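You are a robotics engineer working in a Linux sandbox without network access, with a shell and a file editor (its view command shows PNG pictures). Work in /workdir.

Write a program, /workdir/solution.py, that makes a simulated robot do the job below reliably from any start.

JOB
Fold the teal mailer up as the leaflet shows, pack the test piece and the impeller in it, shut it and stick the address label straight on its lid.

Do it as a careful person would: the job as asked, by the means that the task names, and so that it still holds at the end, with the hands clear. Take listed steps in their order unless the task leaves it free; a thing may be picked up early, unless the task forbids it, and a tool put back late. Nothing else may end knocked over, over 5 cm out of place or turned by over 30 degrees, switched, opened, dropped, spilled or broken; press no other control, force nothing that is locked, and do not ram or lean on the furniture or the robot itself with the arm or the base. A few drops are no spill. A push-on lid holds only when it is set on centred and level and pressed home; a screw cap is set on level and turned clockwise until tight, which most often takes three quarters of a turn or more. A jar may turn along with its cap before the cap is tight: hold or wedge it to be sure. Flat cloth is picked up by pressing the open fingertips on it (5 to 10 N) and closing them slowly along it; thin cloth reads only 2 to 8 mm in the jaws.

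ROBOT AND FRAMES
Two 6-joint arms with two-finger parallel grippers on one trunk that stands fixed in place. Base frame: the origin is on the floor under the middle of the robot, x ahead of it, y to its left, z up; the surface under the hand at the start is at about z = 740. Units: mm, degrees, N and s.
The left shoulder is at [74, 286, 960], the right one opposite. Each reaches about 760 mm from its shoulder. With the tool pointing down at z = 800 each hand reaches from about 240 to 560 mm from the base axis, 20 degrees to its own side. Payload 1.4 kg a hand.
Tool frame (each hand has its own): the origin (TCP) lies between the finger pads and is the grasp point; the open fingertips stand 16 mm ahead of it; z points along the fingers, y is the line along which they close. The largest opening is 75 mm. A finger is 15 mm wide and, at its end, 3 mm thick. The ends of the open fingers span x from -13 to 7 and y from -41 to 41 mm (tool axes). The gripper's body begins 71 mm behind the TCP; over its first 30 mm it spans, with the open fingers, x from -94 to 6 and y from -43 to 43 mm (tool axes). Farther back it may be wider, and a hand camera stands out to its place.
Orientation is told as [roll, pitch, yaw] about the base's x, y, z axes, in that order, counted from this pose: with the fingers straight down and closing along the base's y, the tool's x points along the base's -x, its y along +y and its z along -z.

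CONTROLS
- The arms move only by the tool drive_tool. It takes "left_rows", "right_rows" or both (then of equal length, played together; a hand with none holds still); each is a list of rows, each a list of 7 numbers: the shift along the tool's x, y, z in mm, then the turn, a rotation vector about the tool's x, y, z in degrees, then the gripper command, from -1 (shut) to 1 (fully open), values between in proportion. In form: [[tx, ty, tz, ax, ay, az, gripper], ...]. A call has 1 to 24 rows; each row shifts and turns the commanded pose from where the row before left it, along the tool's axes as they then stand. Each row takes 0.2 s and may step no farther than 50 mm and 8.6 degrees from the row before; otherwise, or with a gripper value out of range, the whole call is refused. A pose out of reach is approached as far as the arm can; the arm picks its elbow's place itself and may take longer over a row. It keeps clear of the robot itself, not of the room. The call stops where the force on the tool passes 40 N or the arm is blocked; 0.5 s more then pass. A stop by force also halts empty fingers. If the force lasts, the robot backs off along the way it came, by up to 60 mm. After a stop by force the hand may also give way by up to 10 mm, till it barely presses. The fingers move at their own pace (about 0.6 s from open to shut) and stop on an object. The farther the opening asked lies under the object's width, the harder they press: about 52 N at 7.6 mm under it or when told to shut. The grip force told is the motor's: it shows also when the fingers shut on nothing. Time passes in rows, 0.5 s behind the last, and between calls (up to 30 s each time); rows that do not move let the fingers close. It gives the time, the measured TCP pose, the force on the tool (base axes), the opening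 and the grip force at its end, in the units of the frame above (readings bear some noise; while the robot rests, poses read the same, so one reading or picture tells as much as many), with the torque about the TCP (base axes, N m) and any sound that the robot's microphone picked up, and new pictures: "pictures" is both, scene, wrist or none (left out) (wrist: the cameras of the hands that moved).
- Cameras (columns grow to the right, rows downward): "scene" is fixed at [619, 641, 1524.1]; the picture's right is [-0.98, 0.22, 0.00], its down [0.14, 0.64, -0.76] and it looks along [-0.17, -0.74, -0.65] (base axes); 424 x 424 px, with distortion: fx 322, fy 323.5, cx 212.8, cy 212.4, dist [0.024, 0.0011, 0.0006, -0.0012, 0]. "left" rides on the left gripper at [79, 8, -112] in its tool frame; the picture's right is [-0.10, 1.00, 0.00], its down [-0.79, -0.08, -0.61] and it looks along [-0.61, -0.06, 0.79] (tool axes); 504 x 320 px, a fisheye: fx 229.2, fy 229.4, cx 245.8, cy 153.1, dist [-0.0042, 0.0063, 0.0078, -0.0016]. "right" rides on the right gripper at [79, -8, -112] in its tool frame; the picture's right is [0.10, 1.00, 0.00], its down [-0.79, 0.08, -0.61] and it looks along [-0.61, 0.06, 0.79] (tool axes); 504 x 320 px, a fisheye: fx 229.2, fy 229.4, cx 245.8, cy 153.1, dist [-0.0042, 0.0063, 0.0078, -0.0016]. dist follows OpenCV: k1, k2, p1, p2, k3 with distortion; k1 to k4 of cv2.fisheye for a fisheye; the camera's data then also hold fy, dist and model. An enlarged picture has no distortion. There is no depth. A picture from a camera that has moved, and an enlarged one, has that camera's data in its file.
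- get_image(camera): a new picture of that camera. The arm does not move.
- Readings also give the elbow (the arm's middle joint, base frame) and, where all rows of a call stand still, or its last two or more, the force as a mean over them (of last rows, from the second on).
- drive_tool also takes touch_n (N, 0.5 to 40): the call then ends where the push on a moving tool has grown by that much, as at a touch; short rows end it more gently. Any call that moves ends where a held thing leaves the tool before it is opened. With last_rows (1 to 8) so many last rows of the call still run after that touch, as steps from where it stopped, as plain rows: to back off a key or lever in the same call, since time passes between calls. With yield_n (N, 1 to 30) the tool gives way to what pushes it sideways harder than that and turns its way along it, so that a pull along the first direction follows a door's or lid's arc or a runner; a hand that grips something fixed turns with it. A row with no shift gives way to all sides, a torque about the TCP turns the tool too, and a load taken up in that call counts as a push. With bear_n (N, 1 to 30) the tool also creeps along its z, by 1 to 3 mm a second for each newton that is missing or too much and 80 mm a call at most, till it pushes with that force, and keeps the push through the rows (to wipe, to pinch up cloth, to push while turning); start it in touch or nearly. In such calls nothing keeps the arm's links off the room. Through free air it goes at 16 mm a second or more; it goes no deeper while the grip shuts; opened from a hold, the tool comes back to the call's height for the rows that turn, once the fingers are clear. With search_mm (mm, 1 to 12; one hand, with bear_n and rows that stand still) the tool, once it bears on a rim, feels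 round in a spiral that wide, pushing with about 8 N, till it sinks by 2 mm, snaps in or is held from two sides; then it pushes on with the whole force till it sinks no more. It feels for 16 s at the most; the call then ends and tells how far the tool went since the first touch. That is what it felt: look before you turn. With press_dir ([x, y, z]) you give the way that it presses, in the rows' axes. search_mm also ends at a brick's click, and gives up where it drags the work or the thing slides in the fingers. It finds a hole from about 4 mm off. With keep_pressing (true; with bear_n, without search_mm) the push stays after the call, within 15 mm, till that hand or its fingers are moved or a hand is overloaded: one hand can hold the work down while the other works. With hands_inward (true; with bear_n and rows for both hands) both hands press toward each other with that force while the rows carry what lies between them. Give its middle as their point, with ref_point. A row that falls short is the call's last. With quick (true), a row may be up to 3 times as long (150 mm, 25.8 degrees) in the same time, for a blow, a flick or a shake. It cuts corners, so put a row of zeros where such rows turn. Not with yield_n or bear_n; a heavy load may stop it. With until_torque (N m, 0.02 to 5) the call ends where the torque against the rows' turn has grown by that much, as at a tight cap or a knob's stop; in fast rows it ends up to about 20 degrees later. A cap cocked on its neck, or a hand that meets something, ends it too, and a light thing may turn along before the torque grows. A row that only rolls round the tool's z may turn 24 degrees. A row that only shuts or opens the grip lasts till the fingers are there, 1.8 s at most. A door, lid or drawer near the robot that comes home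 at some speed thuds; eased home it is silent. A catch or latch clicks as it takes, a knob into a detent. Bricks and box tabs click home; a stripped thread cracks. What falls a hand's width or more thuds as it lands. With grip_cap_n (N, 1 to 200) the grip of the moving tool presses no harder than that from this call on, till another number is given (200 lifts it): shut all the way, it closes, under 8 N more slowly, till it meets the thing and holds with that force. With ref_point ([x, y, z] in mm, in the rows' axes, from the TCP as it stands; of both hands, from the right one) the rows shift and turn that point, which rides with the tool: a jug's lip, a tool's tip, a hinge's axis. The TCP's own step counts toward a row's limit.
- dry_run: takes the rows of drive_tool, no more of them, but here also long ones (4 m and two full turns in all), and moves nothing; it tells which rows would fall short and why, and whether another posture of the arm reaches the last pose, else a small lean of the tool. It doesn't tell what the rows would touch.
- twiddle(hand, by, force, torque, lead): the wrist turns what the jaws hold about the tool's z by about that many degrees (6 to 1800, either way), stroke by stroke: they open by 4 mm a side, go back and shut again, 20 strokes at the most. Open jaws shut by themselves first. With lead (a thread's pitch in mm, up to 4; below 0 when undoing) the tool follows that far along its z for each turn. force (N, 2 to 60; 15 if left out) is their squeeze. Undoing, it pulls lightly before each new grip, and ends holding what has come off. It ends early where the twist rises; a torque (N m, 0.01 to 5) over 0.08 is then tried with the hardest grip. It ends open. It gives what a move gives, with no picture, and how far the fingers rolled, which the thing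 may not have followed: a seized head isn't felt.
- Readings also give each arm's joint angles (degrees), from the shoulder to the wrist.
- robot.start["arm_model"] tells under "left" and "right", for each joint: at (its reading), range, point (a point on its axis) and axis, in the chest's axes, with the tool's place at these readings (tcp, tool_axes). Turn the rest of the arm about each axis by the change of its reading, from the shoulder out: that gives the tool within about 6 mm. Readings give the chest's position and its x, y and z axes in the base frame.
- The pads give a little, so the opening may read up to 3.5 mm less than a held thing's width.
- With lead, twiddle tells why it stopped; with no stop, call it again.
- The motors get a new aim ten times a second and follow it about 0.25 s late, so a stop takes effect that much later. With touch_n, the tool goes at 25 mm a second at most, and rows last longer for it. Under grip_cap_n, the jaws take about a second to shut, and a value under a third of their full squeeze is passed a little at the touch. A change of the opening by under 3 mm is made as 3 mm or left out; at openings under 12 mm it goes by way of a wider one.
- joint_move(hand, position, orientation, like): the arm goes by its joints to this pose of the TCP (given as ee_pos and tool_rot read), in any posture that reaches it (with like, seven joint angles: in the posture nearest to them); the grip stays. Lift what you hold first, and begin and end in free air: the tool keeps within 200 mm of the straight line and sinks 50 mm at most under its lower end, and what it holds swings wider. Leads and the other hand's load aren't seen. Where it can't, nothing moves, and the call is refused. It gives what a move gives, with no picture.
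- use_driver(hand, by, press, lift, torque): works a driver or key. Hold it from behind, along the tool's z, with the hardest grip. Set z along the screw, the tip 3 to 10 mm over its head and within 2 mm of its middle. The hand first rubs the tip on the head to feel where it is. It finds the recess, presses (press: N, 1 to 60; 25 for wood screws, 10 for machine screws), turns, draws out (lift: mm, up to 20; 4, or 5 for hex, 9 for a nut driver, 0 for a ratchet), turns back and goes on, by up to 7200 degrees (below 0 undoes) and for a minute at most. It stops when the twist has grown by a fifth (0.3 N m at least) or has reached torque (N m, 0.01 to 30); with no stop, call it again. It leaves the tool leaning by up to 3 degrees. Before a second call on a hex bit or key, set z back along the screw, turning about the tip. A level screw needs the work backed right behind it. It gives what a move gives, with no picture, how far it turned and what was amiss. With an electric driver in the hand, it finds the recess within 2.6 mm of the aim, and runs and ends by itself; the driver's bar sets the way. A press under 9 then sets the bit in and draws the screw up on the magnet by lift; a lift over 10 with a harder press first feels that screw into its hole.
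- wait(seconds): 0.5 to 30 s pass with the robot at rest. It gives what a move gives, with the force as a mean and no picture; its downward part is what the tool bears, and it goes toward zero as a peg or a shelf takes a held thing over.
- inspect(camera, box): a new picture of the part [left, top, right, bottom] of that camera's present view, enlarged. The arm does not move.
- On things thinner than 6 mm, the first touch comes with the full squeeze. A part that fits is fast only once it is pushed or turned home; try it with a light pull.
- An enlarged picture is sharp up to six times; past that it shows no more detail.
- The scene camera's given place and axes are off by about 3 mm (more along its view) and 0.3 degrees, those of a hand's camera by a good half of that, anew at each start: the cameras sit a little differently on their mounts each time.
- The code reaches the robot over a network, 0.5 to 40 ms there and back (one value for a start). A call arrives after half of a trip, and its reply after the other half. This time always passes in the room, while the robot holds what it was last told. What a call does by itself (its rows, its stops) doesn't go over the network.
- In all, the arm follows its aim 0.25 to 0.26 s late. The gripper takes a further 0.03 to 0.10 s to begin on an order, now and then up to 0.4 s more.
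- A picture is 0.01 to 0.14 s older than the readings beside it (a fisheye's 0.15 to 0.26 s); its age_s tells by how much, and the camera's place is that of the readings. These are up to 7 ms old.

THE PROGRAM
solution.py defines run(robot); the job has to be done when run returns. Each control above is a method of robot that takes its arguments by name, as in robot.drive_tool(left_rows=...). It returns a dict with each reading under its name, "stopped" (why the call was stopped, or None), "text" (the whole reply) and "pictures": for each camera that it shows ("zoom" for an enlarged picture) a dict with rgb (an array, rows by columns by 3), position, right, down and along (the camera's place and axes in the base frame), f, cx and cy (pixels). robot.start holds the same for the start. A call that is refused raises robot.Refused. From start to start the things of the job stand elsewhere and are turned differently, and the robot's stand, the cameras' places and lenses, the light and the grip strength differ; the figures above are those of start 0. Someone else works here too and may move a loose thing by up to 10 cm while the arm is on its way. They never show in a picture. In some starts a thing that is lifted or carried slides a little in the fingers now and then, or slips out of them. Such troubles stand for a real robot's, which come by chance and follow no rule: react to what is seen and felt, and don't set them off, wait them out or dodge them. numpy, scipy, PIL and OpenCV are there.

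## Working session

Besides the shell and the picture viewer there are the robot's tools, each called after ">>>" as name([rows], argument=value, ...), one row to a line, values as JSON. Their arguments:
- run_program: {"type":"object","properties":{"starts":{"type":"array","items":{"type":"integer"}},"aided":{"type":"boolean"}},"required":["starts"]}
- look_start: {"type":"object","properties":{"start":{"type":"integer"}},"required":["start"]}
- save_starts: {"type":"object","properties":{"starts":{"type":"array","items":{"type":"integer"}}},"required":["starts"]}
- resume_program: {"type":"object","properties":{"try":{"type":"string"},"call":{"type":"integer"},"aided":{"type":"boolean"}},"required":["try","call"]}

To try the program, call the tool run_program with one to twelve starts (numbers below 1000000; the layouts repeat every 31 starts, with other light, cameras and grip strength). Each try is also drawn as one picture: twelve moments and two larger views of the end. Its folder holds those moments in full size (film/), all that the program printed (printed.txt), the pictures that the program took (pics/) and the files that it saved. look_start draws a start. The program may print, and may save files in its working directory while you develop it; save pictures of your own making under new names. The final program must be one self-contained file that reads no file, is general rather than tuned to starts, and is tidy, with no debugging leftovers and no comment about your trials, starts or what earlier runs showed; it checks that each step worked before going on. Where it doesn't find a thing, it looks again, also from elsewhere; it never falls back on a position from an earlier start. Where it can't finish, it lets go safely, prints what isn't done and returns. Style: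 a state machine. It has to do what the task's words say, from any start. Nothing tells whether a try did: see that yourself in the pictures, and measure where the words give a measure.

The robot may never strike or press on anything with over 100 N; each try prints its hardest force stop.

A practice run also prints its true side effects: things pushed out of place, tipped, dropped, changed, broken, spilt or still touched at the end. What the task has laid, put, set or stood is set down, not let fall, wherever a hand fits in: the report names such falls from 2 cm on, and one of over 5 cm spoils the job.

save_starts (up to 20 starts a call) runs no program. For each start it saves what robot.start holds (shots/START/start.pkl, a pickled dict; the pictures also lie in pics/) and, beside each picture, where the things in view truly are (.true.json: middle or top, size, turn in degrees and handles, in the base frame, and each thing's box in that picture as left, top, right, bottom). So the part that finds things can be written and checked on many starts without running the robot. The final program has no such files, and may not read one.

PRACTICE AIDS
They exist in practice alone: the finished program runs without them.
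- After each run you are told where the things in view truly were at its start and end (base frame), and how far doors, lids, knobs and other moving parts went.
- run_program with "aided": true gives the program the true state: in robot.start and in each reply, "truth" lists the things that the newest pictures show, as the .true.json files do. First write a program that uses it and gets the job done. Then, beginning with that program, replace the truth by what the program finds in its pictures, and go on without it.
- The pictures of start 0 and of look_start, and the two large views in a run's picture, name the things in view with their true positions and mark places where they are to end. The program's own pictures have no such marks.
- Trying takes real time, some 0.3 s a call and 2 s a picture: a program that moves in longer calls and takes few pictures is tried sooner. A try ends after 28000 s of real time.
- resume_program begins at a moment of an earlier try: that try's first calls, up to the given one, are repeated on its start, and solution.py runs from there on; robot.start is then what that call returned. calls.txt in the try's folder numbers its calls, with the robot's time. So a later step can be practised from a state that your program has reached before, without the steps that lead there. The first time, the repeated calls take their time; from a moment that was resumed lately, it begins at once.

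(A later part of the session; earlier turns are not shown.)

```bash
cd /workdir; cat fin/b_card.py fin/c_vis.py
```

```text
# ------------------------------------------------------- mailer and label

SIGN = {1: '+', -1: '-'}
HAND = {1: 'right', -1: 'left'}


class Panel:
    """A flat piece, hinged to its parent along a line through hinge."""

    def __init__(self, corners, parent=None, hinge=(0, 0), axis=EX):
        self.parent, self.hinge, self.axis = parent, np.array([*hinge, 1.5]), axis
        corners = np.array(corners, float)
        sides = np.roll(corners, -1, 0) - corners
        rim = [(a + side * k / count, side / count) for a, side in zip(corners, sides)
               for count in [int(norm(side) / 7) + 1] for k in range(count)]
        self.rim, self.along = (np.pad(np.array(v), ((0, 0), (0, 1))) for v in zip(*rim))
        hull = cv2.convexHull(corners.astype('f4'))[:, 0]
        self.normals = np.array([unit([dy, -dx]) for dx, dy in np.roll(hull, -1, 0) - hull])
        self.offsets = np.sum(hull * self.normals, 1)


def mirrored(half):
    return half + [(-x, y) for x, y in half[::-1]]


def mailer_panels():
    panels = {
        'floor': Panel(mirrored([(93.3, -56.5), (93.3, 56.5)])),
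        'front': Panel(mirrored([(2, -109.6), (6, -111.2), (9.5, -115), (11, -120.1), (91, -120.1), (91, -56.5)]),
                       'floor', (0, -56.5), -EX),
        'back': Panel(mirrored([(91, 56.5), (91, 119.5)]), 'floor', (0, 56.5)),
        'lid': Panel(mirrored([(83.5, 119.5), (83.5, 229)]), 'back', (0, 119.5)),
        'flap': Panel(mirrored([(78, 229), (78, 265.5), (76.4, 273.7), (71.9, 280.7), (64.5, 285.9), (56, 287.6)]),
                      'lid', (0, 229))}
    ear = [(90, 60), (139.5, 60), (143.3, 64), (143.3, 102), (119, 116), (90, 118.3)]
    inner = [(225.5, 17), (227, 18), (227, 41), (225.5, 42), (225.5, 51), (163.1, 54)]
    wing = [(82.2, 123), (95, 125.4), (100.3, 127.8), (109.5, 134.2), (118.5, 143.1), (130, 158.3),
            (137, 169.5), (137, 204.5), (82.2, 224)]
    for s, sign in SIGN.items():
        for name, parent, crease, corners in (
                ('front ear', 'front', 90, [(x, -y) for x, y in ear[::-1]]),
                ('back ear', 'back', 90, ear),
                ('outer', 'floor', 93.3, [(93.3, -58.4), (156.3, -58.4), (156.3, 58.4), (93.3, 58.4)]),
                ('top', 'outer' + sign, 156.3, [(156.3, -56), (163.1, -54), (163.1, 54), (156.3, 56)]),
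                ('inner', 'top' + sign, 163.1, [(x, -y) for x, y in inner[::-1]] + inner),
                ('wing', 'lid', 82.2, wing)):
            panels[name + sign] = Panel([(s * x, y) for x, y in corners[::s]], parent, (s * crease, 0), -s * EY)
    return panels


class Sheet:
    """Hinged panels; the state holds the place of the first and the angle of each other one."""
    panels, thickness = {}, 0

    def __init__(self, **state):
        self.state = {**dict.fromkeys(['x', 'y', 'yaw', 'pitch', 'roll', *self.panels], 0.0), 'z': TABLE, **state}

    def __getitem__(self, name):
        return self.state[name]

    def but(self, **state):
        return type(self)(**{**self.state, **state})

    @property
    def origin(self):
        return np.array([self['x'], self['y'], self['z']])

    @property
    def axes(self):
        return rot(EZ, self['yaw']) @ rot(EX, self['pitch']) @ rot(EY, self['roll'])

    def point(self, *p):
        return self.origin + self.axes @ p

    def frames(self):
        """For each panel, the turn and shift from the flat pattern into the room."""
        out = {}
        for name, panel in self.panels.items():
            R, t = out[panel.parent] if panel.parent else (self.axes, self.origin)
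            fold = rot(panel.axis, self[name])
            out[name] = R @ fold, t + R @ (panel.hinge - fold @ panel.hinge)
        return out

    def rims(self, eye):
        """For each panel, points round the face turned to eye, and the steps between them."""
        return [(panel.rim @ R.T + t + R[:, 2] * self.thickness * (np.dot(eye - t, R[:, 2]) > 1.5), panel.along @ R.T)
                for panel, (R, t) in zip(self.panels.values(), self.frames().values())]

    def distance(self, points):
        nearest = np.full(len(points), np.inf)
        for panel, (R, t) in zip(self.panels.values(), self.frames().values()):
            p = (points - t) @ R
            beyond = np.maximum((p[:, :2] @ panel.normals.T - panel.offsets).max(1), 0)
            nearest = np.minimum(nearest, np.hypot(beyond, p[:, 2] - 1.5) - 1.5)
        return nearest


class Mailer(Sheet):
    panels, thickness, colour = mailer_panels(), 3, 'teal'

    def aimed(self, side, heading, pitch, roll):
        """Tool axes for the hand at that side; heading 0 is toward the lid, 90 toward the middle."""
        return pointing(self['yaw'] + 90 + side * heading, pitch, -side * roll)


class Label(Sheet):
    """The barcode end, which overhangs the feeder, is at y = -45."""
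    panels, colour = {'label': Panel(mirrored([(30, -45), (30, 45)]))}, 'white'


def crease_moment(angle, length):
    """What it takes to hold a fresh crease at that angle."""
    return 3.6e-5 * length * np.clip(max(13, 0.48 * angle), 0, max(angle, 0))


# ------------------------------------------------------------------ vision

TABLE_TINT = np.array([1.0, 0.94, 0.85])


def camera_axes(picture):
    u, _, v = np.linalg.svd(np.stack([picture['right'], picture['down'], picture['along']], 1))
    return u @ v


def project(picture, p):
    """Pixels of points given in the camera's axes."""
    x, y, z = np.moveaxis(p, -1, 0)
    k = picture.get('dist')
    if picture.get('model') == 'fisheye':
        r = np.hypot(x, y) + 1e-9
        angle = np.minimum(np.arctan2(r, z), 1.6)
        stretch = angle * np.polyval([*k[3::-1], 1], angle ** 2) / r
        u, v = x * stretch, y * stretch
    else:
        u, v = (np.clip(w / np.maximum(z, 1), -2, 2) for w in (x, y))
        if k is not None:
            r2 = u * u + v * v
            stretch = np.polyval([k[4], k[1], k[0], 1], r2)
            u, v = (u * stretch + 2 * k[2] * u * v + k[3] * (r2 + 2 * u * u),
                    v * stretch + 2 * k[3] * u * v + k[2] * (r2 + 2 * v * v))
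    return np.stack([picture['f'] * u + picture['cx'], picture.get('fy', picture['f']) * v + picture['cy']], -1)


class View:
    """A picture, freed of its colour cast, with the place of its camera."""

    def __init__(self, picture, eye, axes):
        self.picture, self.eye, self.axes = picture, eye, axes
        rgb = cv2.GaussianBlur(picture['rgb'].astype('f4'), (0, 0), 0.7)
        lit = rgb[rgb.min(2) > 0.35 * np.percentile(rgb.min(2), 95)]
        warmth = lit[:, 0] / (lit[:, 1] + lit[:, 2] + 1)
        table = np.median(lit[warmth >= np.percentile(warmth, 70)], 0)
        self.rgb = rgb * np.clip(TABLE_TINT * table[0] / (table + 1), 0.7, 1.4).astype('f4')
        self.hidden = (rgb.max(2) < 10).astype('u1')
        red, cyan, grey = self.rgb[..., 0], self.rgb[..., 1:].min(2), self.rgb.min(2)
        # For each colour: an image whose steps mark its edges, and how much a pixel is of it.
        self.colours = {'teal': (cyan - red, (cyan - red) / (cyan + red + 20) / 0.34),
                        'white': (grey, grey / np.percentile(grey, 99) * 0.8)}

    def pixels(self, points):
        return project(self.picture, (points - self.eye) @ self.axes)

    def sample(self, image, pixels, outside=0):
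        return map_coordinates(image, [pixels[..., 1], pixels[..., 0]], float, order=1, cval=outside)

    def hide_balls(self, centres, radii):
        p = (centres - self.eye) @ self.axes
        for pixel, depth, far, radius in zip(self.pixels(centres), p[:, 2], norm(p, axis=1), radii):
            if depth > 0.2 * far and far > 1.3 * radius:
                size = self.picture['f'] * radius / np.sqrt(far * depth)
                cv2.circle(self.hidden, pixel.astype(int).tolist(), int(size) + 2, 1, -1)

    def hide_gripper(self, p, R, gap, spare):
        g = gap / 2
        finger = np.array([(7, g, 16), (7, g + 3, 16), (-5, g, 16), (-5, g + 3, 16), (7, g + 24, -50),
                           (7, g + 24, -70), (7, g, -70), (-94, g, -60), (-94, g + 24, -60), (-50, g, -28)])
        palm = np.array(list(itertools.product((-94, 7), (-g - 24, -43, 0, 43, g + 24), (-63, -90, -130))))
        for corners in (finger, finger * [1, -1, 1], palm):
            hull = cv2.convexHull(self.pixels(corners @ R.T + p).astype('i4'))
            cv2.fillConvexPoly(self.hidden, hull, 1)
            cv2.polylines(self.hidden, [hull], True, 1, 2 * spare)

    def silhouette(self, sheet):
        mask = np.zeros_like(self.hidden)
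        rims = [points for points, _ in sheet.rims(self.eye)]
        pixels = np.round(self.pixels(np.vstack(rims)) * 8).astype('i4')
        for polygon in np.split(pixels, np.cumsum([len(rim) for rim in rims[:-1]])):
            cv2.fillPoly(mask, [polygon], 1, shift=3)
        return mask

    def evidence(self, colour):
        """From 1 where a pixel is of that colour to -1 where it is not; 0 where it is hidden."""
        return (np.clip(5 * (self.colours[colour][1] - 0.5), -1, 1) * (1 - self.hidden)).astype('f4')

    def edges(self, sheet, reach):
        """Where the sheet's outline is seen within reach pixels of where it should be.

        Gives the rim points found, their pixels and normals, and how many were looked for.
        """
        points, along = (np.vstack(v) for v in zip(*sheet.rims(self.eye)))
        pixels = self.pixels(points + along / 2)
        normals = (self.pixels(points + along) - self.pixels(points)) @ [[0, -1], [1, 0]]
        normals /= norm(normals, axis=1, keepdims=True) + 1e-9
        mask = cv2.morphologyEx(self.silhouette(sheet), cv2.MORPH_CLOSE, np.ones((5, 5), 'u1'))
        step = self.sample(mask, pixels - 3 * normals) - self.sample(mask, pixels + 3 * normals)
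        index = np.flatnonzero((abs(step) > 0.9) & (self.sample(self.hidden, pixels, 1) == 0))
        pixels, normals = pixels[index], normals[index] * np.sign(step[index])[:, None]

        offsets = np.arange(-reach - 3, reach + 3.1, 0.5)
        lines = pixels[:, None] + normals[:, None] * offsets[:, None]
        level, share = (self.sample(image, lines) for image in self.colours[sheet.colour])
        hidden = self.sample(self.hidden, lines, 1) > 0
        drop = level[:, :-2] - level[:, 2:]
        before, here, after = drop[:, 4:-6], drop[:, 5:-5], drop[:, 6:-4]
        inside, outside = share[:, 1:-11], share[:, 11:-1]
        edge = (inside > 0.4) & (outside < 0.6 * inside) & ~hidden[:, 1:-11] & ~hidden[:, 11:-1]
        edge &= (here >= before) & (here >= after) & (here > 0.12 * (level[:, 1:-11] - level[:, 11:-1]))
        offsets = offsets[6:-6] + 0.25 * (1 + np.clip((after - before) / (2 * here - before - after + 1e-6), -2, 2))
        found = np.flatnonzero(edge.any(1))
        offsets = offsets[found, np.argmin(np.where(edge, abs(offsets), np.inf), 1)[found]]
        return index[found], pixels[found] + normals[found] * offsets[:, None], normals[found], len(index)


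def rim_points(sheet, eye):
    return np.vstack([points + along / 2 for points, along in sheet.rims(eye)])


def overlap(sheet, views):
    """A cost that falls as the silhouette covers more of the sheet's colour and less of anything else."""
    evidence = [view.evidence(sheet.colour) for view in views]
    return lambda trial: -sum(np.vdot(view.silhouette(trial), e) for view, e in zip(views, evidence))


def fit(sheet, views, sigma, search=True):
    """Adjust the parts of the state that sigma names to the pictures.

    Gives the new sheet, the spread left in each part, and the share of the outline that was seen in place.
    """
    names, spread = list(sigma), np.array(list(sigma.values()), float)

    def moved(x):
        return sheet.but(**{name: sheet[name] + change for name, change in zip(names, x)})

    x = np.zeros(len(names))
    if search:
        cost = overlap(sheet, views)
        x, _ = descend(lambda x: cost(moved(x)) / 60 + np.sum((x / spread) ** 2), x, spread, 3)
    for reach in (10, 6, 3, 3):
        matches = [view.edges(moved(x), reach) for view in views]

        def residual(x):
            trial = moved(x)
            return np.concatenate([np.sum((view.pixels(rim_points(trial, view.eye)[index]) - pixels) * normals, 1)
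                                   for view, (index, pixels, normals, _) in zip(views, matches)])

        x, left = solve(residual, x, spread, reach / 3, 2)
    return moved(x), dict(zip(names, left)), np.sum(abs(residual(x)) < 2) / max(sum(m[3] for m in matches), 30)


class Plan:
    """A view redrawn as seen from straight above, at one height; rows run along x, columns along y."""

    def __init__(self, view, height, xs, ys, step):
        self.step = step
        self.grid = np.stack(np.meshgrid(np.arange(*xs, step), np.arange(*ys, step), height, indexing='ij'), -1)[:, :, 0]
        self.pixels = view.pixels(self.grid).astype('f4')
        self.rgb = self.draw(view.rgb)
        self.seen = self.draw(1 - view.hidden) > 0

    def draw(self, image):
        return cv2.remap(image, self.pixels, None, cv2.INTER_LINEAR)

    def peak(self, score):
        return self.grid[np.unravel_index(np.argmax(score), score.shape)]


def find_blank(view):
    """The flat mailer, wherever it lies, and the share of its outline that was seen."""
    plan = Plan(view, TABLE, (150, 740), (-450, 450), 5.0)
    centre = plan.peak(cv2.GaussianBlur(np.maximum(plan.draw(view.evidence('teal')), 0), (0, 0), 18))
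    cost = overlap(Mailer(), [view])

    def laid(x):
        middle = centre + [x[0], x[1], 0] - rot(EZ, x[2]) @ [0, 55, 0]
        return Mailer(x=middle[0], y=middle[1], yaw=wrap(x[2]))

    trials = [descend(lambda x: cost(laid(x)), np.array([0, 0, yaw]), [20, 20, 10], 1) for yaw in range(0, 360, 30)]
    blank, _, seen = fit(laid(min(trials, key=lambda trial: trial[1])[0]), [view], dict(x=15, y=15, yaw=6))
    return blank, seen
```

```bash
cd /workdir; cat fin/c_x_find.py fin/d_mot.py
```

```text
class Part(Block):
    """The test piece or the impeller."""

    def __init__(self, place, yaw=0):
        super().__init__((-26, -26, 0), (26, 26, 18), np.array([place[0], place[1], TABLE]), yaw)


def ring(inner, outer, step):
    """A kernel that takes the mean between two radii."""
    line = np.arange(-int(outer / step), int(outer / step) + 1) * step
    radius = np.hypot(*np.meshgrid(line, line))
    inside = ((radius >= inner) & (radius <= outer)).astype('f4')
    return inside / inside.sum()


def table_tones(plan):
    """Where a plan has the table's hue, and how much warmer and brighter it is than the table nearby."""
    red, green, blue = np.moveaxis(plan.rgb + 5, -1, 0)
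    warmth, bright = (red - blue) / (red + blue), np.log(red + green + blue)
    bare = (plan.seen & (warmth > 0.03) & (warmth < 0.16)).astype('f4')
    nearby = cv2.GaussianBlur(bare, (0, 0), 25) + 1e-6
    return bare, *(image - cv2.GaussianBlur(image * bare, (0, 0), 25) / nearby for image in (warmth, bright))


def is_bare(view, place, radius=52):
    plan = Plan(view, TABLE, *((middle - radius, middle + radius) for middle in place[:2]), 2.5)
    bare, _, brighter = table_tones(plan)
    return np.mean(bare * (abs(brighter) < 0.35)) > 0.93


def find_part(view, name):
    """Where that part seems to be, and how sure that is, from 0 to 1."""
    plan = Plan(view, TABLE + 10, (130, 760), (-150, 700), 2.5)
    bare, warmer, brighter = table_tones(plan)
    teal = plan.draw(view.evidence('teal')) > -0.9
    if name == 'impeller':
        mark = np.clip((warmer - 0.06) / 0.1, 0, 1)
    else:
        mark = np.clip(np.maximum(-warmer / 0.04, brighter / 0.25) - 0.4, 0, 1) * (brighter > -0.55) * (warmer < 0.03) * ~teal

    def mean(image, inner, outer):
        return cv2.filter2D((image * plan.seen).astype('f4'), -1, ring(inner, outer, plan.step))

    score = (mean(mark, 0, 27) - mean(mark, 40, 54)) * np.minimum(mean((bare > 0) | teal, 40, 54) / 0.7, 1)
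    score *= mean(1, 0, 38) > 0.98
    place = plan.peak(cv2.GaussianBlur(score, (0, 0), 1.5))
    if name == 'impeller':
        return Part(place), score.max()

    def contrast(x):
        """The step in colour across the sides of a square."""
        sides = np.array([(26 + depth, along, 0) for depth in (-3, 3) for along in range(-21, 22, 6)])
        pixels = view.pixels(place + [x[0], x[1], 0] + np.array([sides @ rot(EZ, -x[2] - 90 * k) for k in range(4)]))
        colour = np.log(np.stack([view.sample(view.rgb[..., c], pixels) for c in (0, 2)]) + 5)
        red_step, blue_step = (colour[..., :8] - colour[..., 8:])
        return -np.sqrt(np.minimum(abs(blue_step) + 3 * np.maximum(blue_step - red_step, 0), 0.7).mean(1)).mean() ** 2

    x, cost = min((descend(contrast, np.array([0, 0, yaw]), [3, 3, 6], 2) for yaw in range(0, 90, 15)),
                  key=lambda trial: trial[1])
    return Part(place + [x[0], x[1], 0], x[2]), score.max() * min(-cost / 0.3, 1)


FEEDER_TOP = TABLE + 75


def find_label(view):
    """The label on its feeder, and how sure that is, from 0 to 1."""
    plan = Plan(view, FEEDER_TOP, (100, 760), (-680, 0), 4.0)
    grey = np.log(plan.rgb.max(2) + 5).astype('f4')
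    dark = (grey < np.percentile(grey[plan.seen], 70) - 0.55) & plan.seen
    light = ~dark & plan.seen & (abs(plan.rgb[..., 0] / (plan.rgb[..., 2] + 1) - 1) < 0.14)
    x, y = np.meshgrid(*[np.arange(-108, 109, plan.step)] * 2, indexing='ij')
    best = -np.inf, None
    for yaw in range(0, 360, 8):
        c, s = cs(yaw)
        across, along, score = c * x + s * y, c * y - s * x, 1
        for image, (left, right, near, far) in ((light, (-28, 28, -14, 43)), (dark, (-56, -34, -8, 48)),
                                                (dark, (34, 56, -8, 48)), (dark, (-56, 56, 50, 86))):
            patch = ((left < across) & (across < right) & (near < along) & (along < far)).astype('f4')
            score = score * cv2.filter2D(image.astype('f4'), -1, patch / patch.sum())
        if score.max() > best[0]:
            best = score.max(), Label(**dict(zip('xyz', plan.peak(score))), yaw=wrap(yaw))
    return fit(best[1], [view], dict(x=5, y=5, yaw=4), search=False)[0], best[0]


# ------------------------------------------------------------------ motion

STIFFNESS = np.array([80, 80, 80, 10, 10, 10.0])            # N m per radian
FRICTION = np.array([0.25, 0.85, 0.55, 0.6, 0.6, 0.36])     # how far a moving joint trails its aim
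PLAY = np.array([0.15, 0.05, 0, 0.03, 0.05, 0.03])
FLEX = np.array([0.15, 0.06, 0.1, 0.06, 0.075, 0.09])       # share of a joint's give that its motor misses
GAZE = unit([-0.28, 0, 1])                                  # middle of a hand camera's free view, in tool axes


class Way:
    """Where the tool's point 'at' is to be, with the opening of the jaws and the load to exert there."""

    def __init__(self, tip, R, gap=None, force=NOUGHT, at=(1, 0, 16), torque=NOUGHT):
        self.tip, self.R, self.gap, self.force, self.at, self.torque = tip, R, gap, force, np.array(at), torque
        self.p = tip - R @ at

    def but(self, shift=0, **changes):
        kept = dict(tip=self.tip + shift, R=self.R, force=self.force, at=self.at, torque=self.torque)
        return Way(**{**kept, **changes})

    def free(self, shift=0, gap=None):
        return Way(self.tip + shift, self.R, gap, at=self.at)

    def back(self, distance, gap=None):
        return self.free(-distance * self.R[:, 2], gap)

    def jaws(self, gap, rows=3):
        """Stay here while the jaws go to that opening."""
        return [self.but(gap=gap)] * rows

    def toward(self, goal, share):
        start = self.p + self.R @ goal.at
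        return Way(start + (goal.tip - start) * share,
                   self.R @ from_vector(to_vector(self.R.T @ goal.R) * share), at=goal.at)

    def wrench(self):
        return np.r_[self.force, np.cross(self.R @ self.at, self.force) / 1000 + self.torque]


def finger(R, direction, gap):
    """The tip of the finger that lies toward that direction, in tool axes."""
    return 1, np.sign(np.dot(R[:, 1], direction)) * gap / 2, 16


class Arm:
    """One arm's readings, its last command, and a model of its soft joints."""

    def __init__(self, name, start):
        self.name, self.error, self.slip = name, np.zeros(18), np.zeros(6)
        self.read(start)
        self.halt()
        self.gap, self.load = min(self.opening, 75), np.zeros((0, 4))
        picture, (p, R) = start['pictures'][name], self.reading
        self.eye, self.eye_axes = (picture['position'] - p) @ R, R.T @ camera_axes(picture)

    def read(self, reply):
        turn = Rotation.from_euler('xyz', reply[self.name + '_tool_rot'], degrees=True).as_matrix()
        self.reading = np.array(reply[self.name + '_ee_pos']), turn * [-1, 1, -1]
        self.opening = reply[self.name + '_finger_gap']

    def halt(self):
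        self.command = self.reading
        self.way = Way(*self.pose(), at=NOUGHT)

    def strain(self):
        """The motors' angles, and how far they fall short of their aim beyond friction."""
        q = inverse(self.name, *self.reading)
        return q, inverse(self.name, *self.command) - q - FRICTION * self.slip

    def angles(self):
        q, short = self.strain()
        return q - PLAY * self.slip - FLEX * short

    def pose(self):
        return true_pose(self.name, self.angles(), self.error)

    def tip(self):
        p, R = self.pose()
        return p + R @ self.way.at

    def camera(self, q, error):
        p, R = true_pose(self.name, q, error)
        turn = R @ from_vector(error[15:])
        return p + R @ error[12:15] + turn @ self.eye, turn @ self.eye_axes

    def tip_jacobian(self):
        J = jacobian(self.name, self.strain()[0])
        return J[:3] + np.cross(J[3:].T, self.reading[1] @ self.way.at / 1000).T

    def push(self):
        """The force that the fingertip exerts."""
        return np.linalg.lstsq(self.tip_jacobian().T / (STIFFNESS * np.radians(FRICTION))[:, None],
                               self.strain()[1] / FRICTION, rcond=None)[0]

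    def give(self, direction):
        """By how many mm the fingertip yields to each newton along that direction."""
        return 1000 * np.sum((direction @ self.tip_jacobian()) ** 2 * (1 + FLEX) / STIFFNESS)

    def ease(self, way):
        return margin(true_inverse(self.name, way.p, way.R, self.error))

    def joints(self, way):
        """Joint angles for a way point; near a limit of the wrist the tool leans and its tip stays."""
        R = way.R
        for _ in range(8):
            q = true_inverse(self.name, way.tip - R @ way.at, R, self.error)
            if q is None or margin(q) > 3:
                break
            R = true_pose(self.name, np.clip(q, JOINT_LOW + 4, JOINT_HIGH - 4), self.error)[1]
        if margin(q) < 0.5 or norm(to_vector(R.T @ way.R)) > 20:
            raise Snag(f'the {self.name} hand cannot reach {way.tip.round()}')
        return q

    def balls(self, q, gap):
        """Centres and radii of the arm and of what it carries."""
        centres, radii = bulk(self.name, q, gap, self.error)
        if len(self.load):
            p, R = true_pose(self.name, q, self.error)
            return np.vstack([centres, self.load[:, :3] @ R.T + p]), np.r_[radii, self.load[:, 3]]
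        return centres, radii

    def rows(self, steps):
        """Rows that lead the joints through (angles, wrench, gap) steps, allowing for friction and give."""
        rows, before = [], self.angles_wanted
        for q, wrench, gap in steps:
            self.slip = np.clip(self.slip + (q - before) / 0.15, -1, 1)
            lead = np.degrees(jacobian(self.name, q).T @ wrench / STIFFNESS) * (1 + FLEX)
            aim = np.clip(q + (FRICTION + PLAY) * self.slip + lead, JOINT_LOW + 0.5, JOINT_HIGH - 0.5)
            (p, R), (next_p, next_R) = self.command, chain(self.name, aim)[:2]
            shift, turn = (next_p - p) @ R, to_vector(R.T @ next_R)
            share = 1 / max(1, norm(shift) / 49.9, norm(turn) / 8.55)
            rows.append([*map(float, np.r_[shift, turn] * share), float(gap / 37.5 - 1)])
            self.command, before = (p + R @ shift * share, R @ from_vector(turn * share)), q
        self.angles_wanted = before
        return rows


class Rig:
    """Moves both arms and takes pictures; things holds what the arms have to keep clear of."""

    def __init__(self, robot):
        self.robot, self.arms = robot, {hand: Arm(hand, robot.start) for hand in SIDE}
        self.scene = {key: value for key, value in robot.start['pictures']['scene'].items() if key != 'rgb'}
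        self.scene_error, self.things, self.spare, self.heard = np.zeros(6), {}, 45, ''
        self.chance = np.random.default_rng(0)

    def call(self, name, **arguments):
        try:
            reply = getattr(self.robot, name)(**arguments)
        except self.robot.Refused as refusal:
            for arm in self.arms.values():
                arm.halt()
            raise Snag(f'{name} was refused: {refusal}')
        if 'left_ee_pos' in reply:
            for arm in self.arms.values():
                arm.read(reply)
        self.heard += str(reply.get('heard', ''))
        return reply

    def wait(self, seconds):
        self.call('wait', seconds=seconds)

    def settle(self):
        """Wait till the arms have stopped swinging."""
        for _ in range(6):
            before = [arm.reading[0] for arm in self.arms.values()]
            self.wait(0.5)
            if max(norm(arm.reading[0] - p) for arm, p in zip(self.arms.values(), before)) < 1:
                break

    def play(self, steps, **options):
        done, count = 0, len(next(iter(steps.values())))
        while done < count:
            reply = self.call('drive_tool', **options, **{
                hand + '_rows': self.arms[hand].rows(steps[hand][done:done + 24]) for hand in steps})
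            trouble = reply['stopped'] or ' '.join(str(reply[key]) for key in reply if 'reach' in key)
            if 'left the tool' in trouble:
                for hand in steps:
                    self.arms[hand].command = self.arms[hand].reading
                done += int(trouble.split('row ')[1].split()[0]) - 1
            elif trouble:
                for hand in steps:
                    self.arms[hand].halt()
                raise Snag(trouble)
            else:
                done += 24

    def go(self, paths, step=20, turn=5, **options):
        """Move each hand straight from way point to way point; the hands pass theirs together."""
        ways = {hand: self.arms[hand].way for hand in paths}
        gaps = {hand: self.arms[hand].gap for hand in paths}
        steps = {hand: [] for hand in paths}
        for i in range(max(map(len, paths.values()))):
            legs = {hand: (ways[hand], path[min(i, len(path) - 1)]) for hand, path in paths.items()}
            count = int(0.99 + max(max(0.1, norm(b.p - a.p) / step, norm(to_vector(a.R.T @ b.R)) / turn
                                       + norm(b.force - a.force) / 5 + norm(b.torque - a.torque))
                                   for a, b in legs.values()))
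            for hand, (a, b) in legs.items():
                ways[hand], gaps[hand] = b, gaps[hand] if b.gap is None else b.gap
                steps[hand] += [(self.arms[hand].joints(a.toward(b, share)),
                                 a.wrench() * (1 - share) + b.wrench() * share, gaps[hand])
                                for share in np.arange(1, count + 1) / count]
        for hand in paths:
            arm = self.arms[hand]
            arm.angles_wanted, arm.way, arm.gap = arm.joints(arm.way), ways[hand], gaps[hand]
        self.play(steps, **options)

    def press_on(self, hand, direction, goal, limit):
        """Raise the push along direction, up to limit, till the fingertip has come as far as goal."""
        arm = self.arms[hand]
        for _ in range(3):
            short, push = direction @ (goal - arm.tip()), direction @ arm.way.force
            if short < 0.7 or push > limit - 0.5:
                break
            more = min(1.2 * short / arm.give(direction), limit - push)
            self.go({hand: [arm.way.but(force=arm.way.force + more * direction)]})

    def clearances(self, hand, postures, gap, ignore=()):
        """For each posture, the distance to the nearest thing; also the centres of the arm's balls."""
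        arm, other = self.arms[hand], self.arms[OTHER[hand]]
        centres, radii = (np.array(v) for v in zip(*(arm.balls(q, gap) for q in postures)))
        points, (others, sizes) = centres.reshape(-1, 3), other.balls(other.angles(), other.gap)
        things = ROOM + [thing for name, thing in self.things.items() if name not in ignore]
        nearest = np.min([thing.distance(points) for thing in things], 0)
        if other.name not in ignore:
            nearest = np.minimum(nearest, (cdist(points, others) - sizes).min(1))
        return (nearest.reshape(radii.shape) - radii)[:, 3:].min(1), centres

    def clearance(self, hand, way, ignore=()):
        """The room round a hand at that way point; below 0 if it is blocked or out of reach."""
        arm = self.arms[hand]
        if arm.ease(way) < 3:
            return -99
        return self.clearances(hand, [arm.joints(way)], arm.gap if way.gap is None else way.gap, ignore)[0][0]

    def route(self, hand, start, goal, gap):
        """Postures, a row apart, that lead from start to goal clear of everything."""
        ends, places = self.clearances(hand, [start, goal], gap)
        best, best_slack = None, -np.inf
        for attempt in range(120):
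            size = attempt ** 0.5
            detour = size * (self.chance.normal(size=(2, 6)) * [2, 2, 2, 3, 3, 3] + [0, -2.5, -1.5, 2, 0, 0])
            corners = [start, *np.clip([start, goal] + detour, JOINT_LOW + 5, JOINT_HIGH - 5), goal]
            postures = []
            for a, b in zip(corners, corners[1:]) if attempt else [(start, goal)]:
                poses = [chain(hand, q) for q in np.linspace(a, b, 5)]
                rows = max(abs(b - a).max() / 8, *(4 * max(norm(v[0] - u[0]) / 45, norm(to_vector(u[1].T @ v[1])) / 7.5)
                                                   for u, v in zip(poses, poses[1:])))
                paces = np.convolve(np.ones(int(rows) + 1), np.ones(3))
                postures += list(a + np.outer(np.cumsum(paces) / paces.sum(), b - a))
            room, centres = self.clearances(hand, postures, gap)
            away = norm(centres[:, None] - places, axis=-1)[..., -32:].mean(-1)
            slack = np.min(room - np.minimum(self.spare, (ends - 1 + 0.15 * away).min(1)))
            if slack > best_slack:
                best, best_slack = postures, slack
            if slack >= 0:
                break
        if best_slack < -0.6 * self.spare:
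            raise Snag(f'the {hand} arm finds no free way')
        return best

    def travel(self, hand, way):
        """Go to a way point through free air."""
        arm = self.arms[hand]
        start, gap = arm.joints(arm.way), arm.gap if way.gap is None else way.gap
        postures = self.route(hand, start, arm.joints(way), max(gap, arm.gap))
        arm.angles_wanted, arm.way, arm.gap = start, way, gap
        self.play({hand: [(q, np.zeros(6), gap) for q in postures]})

    def viewing(self, hand, target, R, distance):
        """The way point from which the hand's camera has target in the middle of its free view."""
        return Way(target - distance * R @ GAZE, R, 0, at=self.arms[hand].eye)

    def face(self, hand, target, heading, pitch, distance):
        """Bring an empty hand's camera to look at target, as nearly along heading and pitch as it can."""
        arm, wanted = self.arms[hand], pointing(heading, pitch, 0)[:, 2]
        here, options = arm.angles(), []
        for turn, tilt, roll, far in itertools.product(
                range(-75, 76, 15), range(-30, 31, 15), range(0, 360, 45), (distance, distance + 70)):
            way = self.viewing(hand, target, pointing(heading + turn, pitch + tilt, roll), far)
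            q = true_inverse(hand, way.p, way.R, arm.error)
            if margin(q) > 6:
                cost = 60 * norm(way.R @ GAZE - wanted) + 0.1 * abs(q - here).max() + 0.15 * far
                options.append((cost, len(options), way))
        for _, _, way in sorted(options):
            if self.clearance(hand, way) > self.spare + 10:
                return self.travel(hand, way)
        raise Snag(f'the {hand} camera finds no place to look from')

    def scene_camera(self, picture, error):
        return picture['position'] + error[:3], from_vector(error[3:]) @ camera_axes(picture)

    def view(self, camera, target=None, radius=290):
        """A new picture; that of the scene camera is enlarged round target, if one is given."""
        if target is None or camera != 'scene':
            picture = self.call('get_image', camera=camera)['pictures'][camera]
        else:
            p = (target - self.scene['position']) @ camera_axes(self.scene)
            half = np.clip(self.scene['f'] * radius / p[2], 36, 211)
            centre = np.clip(project(self.scene, p), half, 2 * self.scene['cx'] - half - 4)
            box = np.r_[centre - half, centre + half].astype(int).tolist()
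            picture = self.call('inspect', camera='scene', box=box)['pictures']['zoom']
        own = self.arms.get(camera)
        view = View(picture, *(own.camera(own.angles(), own.error) if own else
                               self.scene_camera(picture, self.scene_error)))
        for arm in self.arms.values():
            view.hide_gripper(*arm.pose(), arm.opening, 3)
            if arm is not own:
                centres, radii = arm.balls(arm.angles(), arm.opening)
                view.hide_balls(centres[:80], radii[:80])
        return view
```

```bash
cd /workdir; cat fin/e_cal.py fin/h_job.py
```

```text
# ------------------------------------------------------------- calibration

# Spread of an arm's errors: its joints' zeros, shift and lean of its mount, shift and lean of its camera.
ARM_SPREAD = [0.5, 0.7, 0.7, 3, 2, 2, 15, 5, 5, 0.6, 1, 0.4, 1.5, 1.5, 2, 0.15, 0.15, 0.15]
SCENE_SPREAD = [4, 4, 4, 0.3, 0.3, 0.3]
BLANK_MIDDLE = (0, 45, 0)


class Sighting:
    """The flat mailer's outline in one picture; camera gives the camera's place for a set of errors."""

    def __init__(self, view, blank, camera):
        self.picture, self.camera = view.picture, camera
        blank, _, _ = fit(blank, [view], dict(x=25, y=25, yaw=6, z=12))
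        blank, _, self.seen = fit(blank, [view], dict(x=10, y=10, z=10, yaw=3, pitch=4, roll=4), search=False)
        index, self.pixels, self.normals, _ = view.edges(blank, 2)
        self.points = (rim_points(blank, view.eye)[index] - blank.origin) @ blank.axes

    def misses(self, blank, error):
        eye, axes = self.camera(error)
        pixels = project(self.picture, (self.points @ blank.axes.T + blank.origin - eye) @ axes)
        return np.sum((pixels - self.pixels) * self.normals, 1)


def calibration_ways(rig, hand, blank, count=13):
    """Poses, as unlike each other as can be, from which a hand's camera sees the flat mailer."""
    arm, found = rig.arms[hand], []
    for _ in range(4000):
        R = pointing(*rig.chance.uniform((-65 - 45 * SIDE[hand], 40, 0), (65 - 45 * SIDE[hand], 95, 360)))
        target = blank.point(*BLANK_MIDDLE) + rig.chance.uniform(-60, 60, 3) * [1, 1, 0]
        way = rig.viewing(hand, target, R, rig.chance.uniform(270, 420))
        q = true_inverse(hand, way.p, R, arm.error)
        if margin(q) > 10 and q[2] > 25 and way.p[2] > TABLE + 130 and rig.clearance(hand, way) > 50:
            found.append((q, way))
            if len(found) == 150:
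                break
    if len(found) < count:
        raise Snag(f'the {hand} camera cannot be brought to the mailer')
    postures = np.array([q for q, _ in found]) * [1, 1, 1, 1, 1, 0.5]
    chosen = [0]
    while len(chosen) < count:
        chosen.append(np.argmax(cdist(postures, postures[chosen]).min(1)))
    here, ways = arm.angles(), []
    while chosen:
        nearest = min(chosen, key=lambda i: abs(found[i][0] - here).max())
        chosen.remove(nearest)
        here = found[nearest][0]
        ways.append(found[nearest][1])
    return ways


def calibrate(rig, blank, pictures, scene_view):
    """Find the errors of the arms and cameras from (angles, view) pairs for each hand.

    Gives the flat mailer's place and the typical miss that is left, in pixels.
    """
    sightings = {'scene': [Sighting(scene_view, blank, lambda error: rig.scene_camera(scene_view.picture, error))]}
    errors = {'scene': np.zeros(6)}
    for hand, arm in rig.arms.items():
        sightings[hand], errors[hand] = [], np.zeros(18)
        for q, view in pictures[hand]:
            view.eye, view.axes = arm.camera(q, errors[hand])
            sighting = Sighting(view, blank, functools.partial(arm.camera, q))
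            if sighting.seen > 0.6 and len(sighting.points) > 60:
                sightings[hand].append(sighting)
                errors[hand], _ = solve(lambda error: np.concatenate([s.misses(blank, error) for s in sightings[hand]]),
                                        errors[hand], ARM_SPREAD, 3, 3)
        if len(sightings[hand]) < 8:
            raise Snag(f'the {hand} camera saw the mailer too seldom')

    def laid(x):
        return blank.but(x=blank['x'] + x[0], y=blank['y'] + x[1], yaw=blank['yaw'] + x[2])

    def misses(x):
        return np.concatenate([sighting.misses(laid(x), error) for camera, error in
                               zip(sightings, np.split(x[3:], [6, 24])) for sighting in sightings[camera]])

    x, _ = solve(misses, np.concatenate([NOUGHT, *errors.values()]), [20, 20, 3] + SCENE_SPREAD + ARM_SPREAD * 2, 1, 5)
    rig.scene_error, rig.arms['left'].error, rig.arms['right'].error = np.split(x[3:], [6, 24])
    for arm in rig.arms.values():
        arm.way = Way(*arm.pose(), at=NOUGHT)
    return laid(x), np.median(abs(misses(x)))


# ------------------------------------------------- the job: getting ready

PARTS = {'test piece': 28, 'impeller': -33}         # where each goes along the mailer's x
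PLACE = dict(x=8, y=8, yaw=4)
SEARCH = {'left': [(420, 260), (290, 190), (560, 260), (420, 400), (420, 90), (280, 380), (600, 420), (600, 90),
                   (280, 20), (450, 540)],
          'right': [(400, -380), (280, -380), (520, -380), (420, -240), (400, -500), (280, -240), (560, -240)]}


class Preparing(Rig):
    """Calibrates, finds the things, and lays the flat mailer where both hands can work on it."""

    def __init__(self, robot):
        super().__init__(robot)
        self.last_seen, self.label, self.edge = {}, None, None

    @property
    def mailer(self):
        return self.things['mailer']

    @mailer.setter
    def mailer(self, mailer):
        self.things['mailer'] = mailer

    def suppose(self, **state):
        self.mailer = self.mailer.but(**state)

    def aside(self, hand):
        self.travel(hand, Way(np.array([320, 400 * SIDE[hand], 970]), pointing(0, 80, 180), 0))

    def look(self, hand, target, heading, pitch, distance):
        self.face(hand, target, heading, pitch, distance)
        self.settle()
        return self.view(hand)

    def measure(self, sigma, *cameras):
        """Fit the mailer to new pictures; if it is not in place, it is looked for farther round."""
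        self.settle()
        views = [self.view(camera, self.mailer.point(0, 30, 40)) for camera in cameras]
        mailer, _, seen = fit(self.mailer, views, sigma)
        if seen < 0.5:
            moved = fit(self.mailer, views, dict(x=50, y=50, yaw=20))[0]
            mailer, _, seen = max((mailer, 0, seen), fit(moved, views, sigma), key=lambda result: result[2])
        if seen < 0.3:
            raise Snag('the mailer is not as it should be')
        self.mailer = mailer

    def spot_blank(self):
        """The flat mailer as the scene camera shows it, and the enlarged view."""
        blank, seen = find_blank(self.view('scene'))
        if seen < 0.4:
            for hand in SIDE:
                self.travel(hand, Way(np.array([250, 300 * SIDE[hand], 1100]), pointing(0, 70, 180)))
            blank, seen = find_blank(self.view('scene'))
        if seen < 0.4:
            raise Snag('the flat mailer is not to be seen')
        view = self.view('scene', blank.point(*BLANK_MIDDLE))
        return fit(blank, [view], dict(x=5, y=5, yaw=2))[0], view

    def calibrate(self):
        self.things['feeder'] = Block((0, -900, 0), (900, -100, FEEDER_TOP))
        self.mailer, scene_view = self.spot_blank()
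        pictures = {hand: [] for hand in SIDE}
        self.aside('right')
        for hand in SIDE:
            for way in calibration_ways(self, hand, self.mailer):
                self.travel(hand, way)
                self.settle()
                pictures[hand].append((self.arms[hand].angles(), self.view(hand)))
            self.aside(hand)
        blank, _ = self.spot_blank()
        if max(norm(blank.point(0, y, 0) - self.mailer.point(0, y, 0)) for y in (-120, 280)) > 8:
            raise Snag('the mailer was moved')
        self.mailer, miss = calibrate(self, self.mailer, pictures, scene_view)
        if miss > 1.2:
            raise Snag('the pictures do not agree')
        self.spare = 20

    def seek(self, name, last=None):
        """Look at place after place; what is glimpsed counts once a close look finds it there again."""
        hand = 'right' if name == 'label' else 'left'
        finder = find_label if name == 'label' else functools.partial(find_part, name=name)
        for place in [last] * (last is not None) + [np.array([*xy, TABLE]) for xy in SEARCH[hand]]:
            found, sure = finder(self.look(hand, place, 0, 80, 350))
            for heading in (20, -20):
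                if sure < 0.3:
                    break
                glimpsed = found
                found, sure = finder(self.look(hand, glimpsed.origin, heading, 82, 235))
                if sure > 0.5 and norm(found.origin - glimpsed.origin) < 15:
                    return found
        raise Snag(f'the {name} is not to be found')

    def find_feeder(self, last=None):
        self.label = label = self.seek('label', last)
        self.things['feeder'] = Block((-62, -47, -75), (62, 97, 1), label.origin, label['yaw'])
        self.edge = max(label.point(x, y, 0)[1] for x in (-60, 60) for y in (-21, 95))

    def find_things(self):
        self.find_feeder()
        self.aside('right')
        for name in PARTS:
            self.part(name)

    def part(self, name):
        if name not in self.things:
            self.things[name] = self.seek(name, self.last_seen.get(name))
        return self.things[name]

    def creasing_place(self):
        return Mailer(x=415, y=np.clip(self.edge + 345, 110, 225), yaw=180)

    def folding_place(self):
        return Mailer(x=420, y=max(self.edge + 280, 55), yaw=-90)

    def turning_place(self):
        return np.array([465, max(self.edge + 300, 60), TABLE])

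    def grips(self, name, pitches, rolls):
        """The ways in which the left hand can take a part, the best first."""
        part = self.part(name)
        headings = part.yaw + np.arange(0, 360, 90 if name == 'test piece' else 15)
        rated = []
        for heading, pitch, roll in itertools.product(headings, pitches, rolls):
            way = Way(part.origin + 5 * EZ, pointing(heading, pitch, roll), 75)
            room = min(self.clearance('left', way.free(8 * EZ, 75), (name, 'mailer')),
                       self.clearance('left', way.back(100, 75)) - 10)
            if room > 2 and self.arms['left'].ease(way) > 3:
                rated.append((min(room, 8) + 0.1 * min(self.arms['left'].ease(way), 30), way))
        return [way for _, way in sorted(rated, key=lambda entry: -entry[0])]

    def pick(self, name, way):
        """Take a part, if it still lies where it was seen."""
        arm = self.arms['left']
        self.travel('left', way.back(100, 75))
        self.last_seen[name] = self.things.pop(name).origin
        self.settle()
        part, sure = find_part(self.view('left'), name)
        if sure < 0.3 or norm(part.origin - self.last_seen[name]) > 22:
            raise Snag(f'the {name} is no longer there')
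        self.go({'left': [way.back(25), way.back(8), way, *way.jaws(40), way.free(50 * EZ)]})
        if not 44 < arm.opening < 57:
            raise Snag(f'the {name} is not in the jaws')
        arm.load = np.array([[0, 0, 12, 30]])

    def put(self, name, approach, way, gap, retreat):
        """Set the part in the left hand down."""
        arm = self.arms['left']
        self.travel('left', approach[0])
        if arm.opening > 44:
            self.go({'left': [*approach[1:], way.free(10 * EZ), way, way.but(force=-2 * EZ)]})
        if arm.opening < 44:
            raise Snag(f'the {name} has slipped out')
        arm.load = arm.load[:0]
        self.go({'left': [*way.jaws(gap), *retreat]})

    def in_the_way(self, place):
        return (norm(place - self.turning_place()) < 320 or place[1] < self.folding_place()['y'] + 300
                or place[0] < 545 and place[1] < self.creasing_place()['y'] + 330)

    def parking_spot(self, name, pitch, roll):
        """A way point over bare table beyond the room that the folding needs, or None."""
        arm, others = self.arms['left'], [self.part(other) for other in PARTS if other != name]
        for x, y in sorted(itertools.product(range(370, 680, 30), range(350, 620, 30)),
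                           key=lambda xy: xy[1] + 0.3 * abs(xy[0] - 560)):
            spot, heading = np.array([x, y, TABLE]), np.degrees(np.arctan2(y - 300, x - 60))
            way = Way(spot + 5 * EZ, pointing(heading, pitch, roll))
            if (not self.in_the_way(spot) and min(thing.distance(spot[None]) for thing in others + [self.mailer]) > 75
                    and arm.ease(way.free(40 * unit(spot - [60, 300, 0]))) > 6 and arm.ease(way.free(50 * EZ)) > 6
                    and is_bare(self.look('left', spot, heading, 70, 280), spot)):
                return way, Part(spot, heading)

    def park(self, name):
        """Set a part down out of the way."""
        if not self.in_the_way(self.part(name).origin) and self.grips(name, [62], [180]):
            return
        for pitch, roll in itertools.product((62, 76, 90), (180, 0)):
            grips = self.grips(name, [pitch], [roll])
            spot = grips and self.parking_spot(name, pitch, roll)
            if spot:
                way, parked = spot
                self.pick(name, grips[0])
                self.put(name, [way.free(50 * EZ)], way, 75, [way.back(80)])
                self.things[name] = parked
                return
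        raise Snag(f'the {name} cannot be moved out of the way')

    def slides(self, goal):
        """Rows of places along which the flat mailer may be slid next, the most useful first."""
        blank, middle = self.mailer, self.mailer.point(*BLANK_MIDDLE)
        turn = wrap(goal['yaw'] - blank['yaw'])
        moves = [(goal.point(*BLANK_MIDDLE) - middle, turn)] * int(abs(turn) < 40)
        moves += [(self.turning_place() - middle, np.clip(turn, -most, most)) for most in (100, 60, 30, 0)]
        moves += [(rot(EZ, heading) @ EX * 70, 0) for heading in (90, 60, 120, 30, 150)]
        things = ROOM[2:] + [thing for thing in self.things.values() if thing is not blank]
        for (shift, turn), share in itertools.product(moves, (1, 0.5)):
            places = []
            for part in np.linspace(0, share, 7):
                yaw = blank['yaw'] + part * turn
                x, y, _ = middle + part * shift - rot(EZ, yaw) @ BLANK_MIDDLE
                places.append(blank.but(x=x, y=y, yaw=yaw))
            room = np.array([[thing.distance(rim_points(place, EZ * 2000)).min() for thing in things] for place in places])
            if norm(shift) + 3 * abs(turn) > 14 and np.all(room >= np.minimum(room[0] - 1, 25)):
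                yield places

    def pressing(self, places):
        """The hand and the way points that can lead the flat mailer along those places, or None."""
        options = []
        spots = [*itertools.product((-45, 0, 45), (-75, -20, 40, 100, 180)), (-130, 0), (130, 0)]
        for hand, spot, heading in itertools.product(SIDE, spots, range(0, 360, 45)):
            ways = [Way(place.point(*spot, 3), pointing(place['yaw'] + heading, 90, 180), 60) for place in places]
            if min(way.tip[0] for way in ways) > 345:
                ease = min(self.arms[hand].ease(way) for way in [*ways, ways[0].back(45), ways[-1].back(45)])
                if ease > 8 and min(self.arms[hand].joints(way)[2] for way in ways) > 28:
                    options.append((min(ease, 20) - 0.04 * norm(np.array([*spot, 0]) - BLANK_MIDDLE), hand, ways))
        for _, hand, ways in sorted(options, key=lambda option: -option[0]):
            if all(self.clearance(hand, way.back(15, 60), ['mailer', OTHER[hand]]) > 8 for way in ways):
                return hand, ways

    def lay_out(self):
        """Slide and turn the flat mailer under two fingertips till its front wall is at the left hand."""
        goal, hand = self.creasing_place(), 'left'
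        for _ in range(12):
            self.face(hand, self.mailer.point(*BLANK_MIDDLE), -40 * SIDE[hand], 75, 340)
            self.measure(dict(x=25, y=25, yaw=12), hand, 'scene')
            if norm(self.mailer.origin - goal.origin) < 14 and abs(wrap(self.mailer['yaw'] - goal['yaw'])) < 5:
                return
            stroke = next(filter(None, map(self.pressing, self.slides(goal))), None)
            if not stroke:
                break
            if stroke[0] != hand:
                self.aside(hand)
            hand, ways = stroke
            down, drag = -7 * EZ, 4.5 * (ways[-1].tip - ways[0].tip) / max(norm(ways[-1].tip - ways[0].tip), 40)
            self.travel(hand, ways[0].back(45, 60))
            self.go({hand: [ways[0].back(6), ways[0], ways[0].but(force=down),
                            *(way.but(force=down + drag) for way in ways), ways[-1].but(force=down), ways[-1],
                            ways[-1].back(45)]})
            turn = ways[-1].R @ ways[0].R.T
            x, y, _ = ways[-1].tip + turn @ (self.mailer.origin - ways[0].tip)
            self.suppose(x=x, y=y, yaw=wrap(self.mailer['yaw'] + to_vector(turn)[2]))
        raise Snag('the flat mailer cannot be brought to its place')

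    def let_go(self):
        """Ease off, set down what is carried, open the jaws and draw both hands back."""
        for hand, arm in self.arms.items():
            here = Way(*arm.pose(), at=NOUGHT)
            with contextlib.suppress(Snag):
                if len(arm.load) and arm.opening > 44:
                    here = here.free(EZ * min(TABLE + 22 - here.p[2], 0))
                    self.go({hand: [here]}, touch_n=12)
            arm.load, here = arm.load[:0], Way(*arm.pose(), at=NOUGHT)
            with contextlib.suppress(Snag):
                self.go({hand: [here, *here.jaws(min(arm.opening + 22, 75))]}, grip_cap_n=200)
        for hand, arm in self.arms.items():
            for way in (arm.way.back(70), arm.way.back(35), arm.way.free(50 * EZ)):
                with contextlib.suppress(Snag):
                    self.go({hand: [way]})
                    break
```

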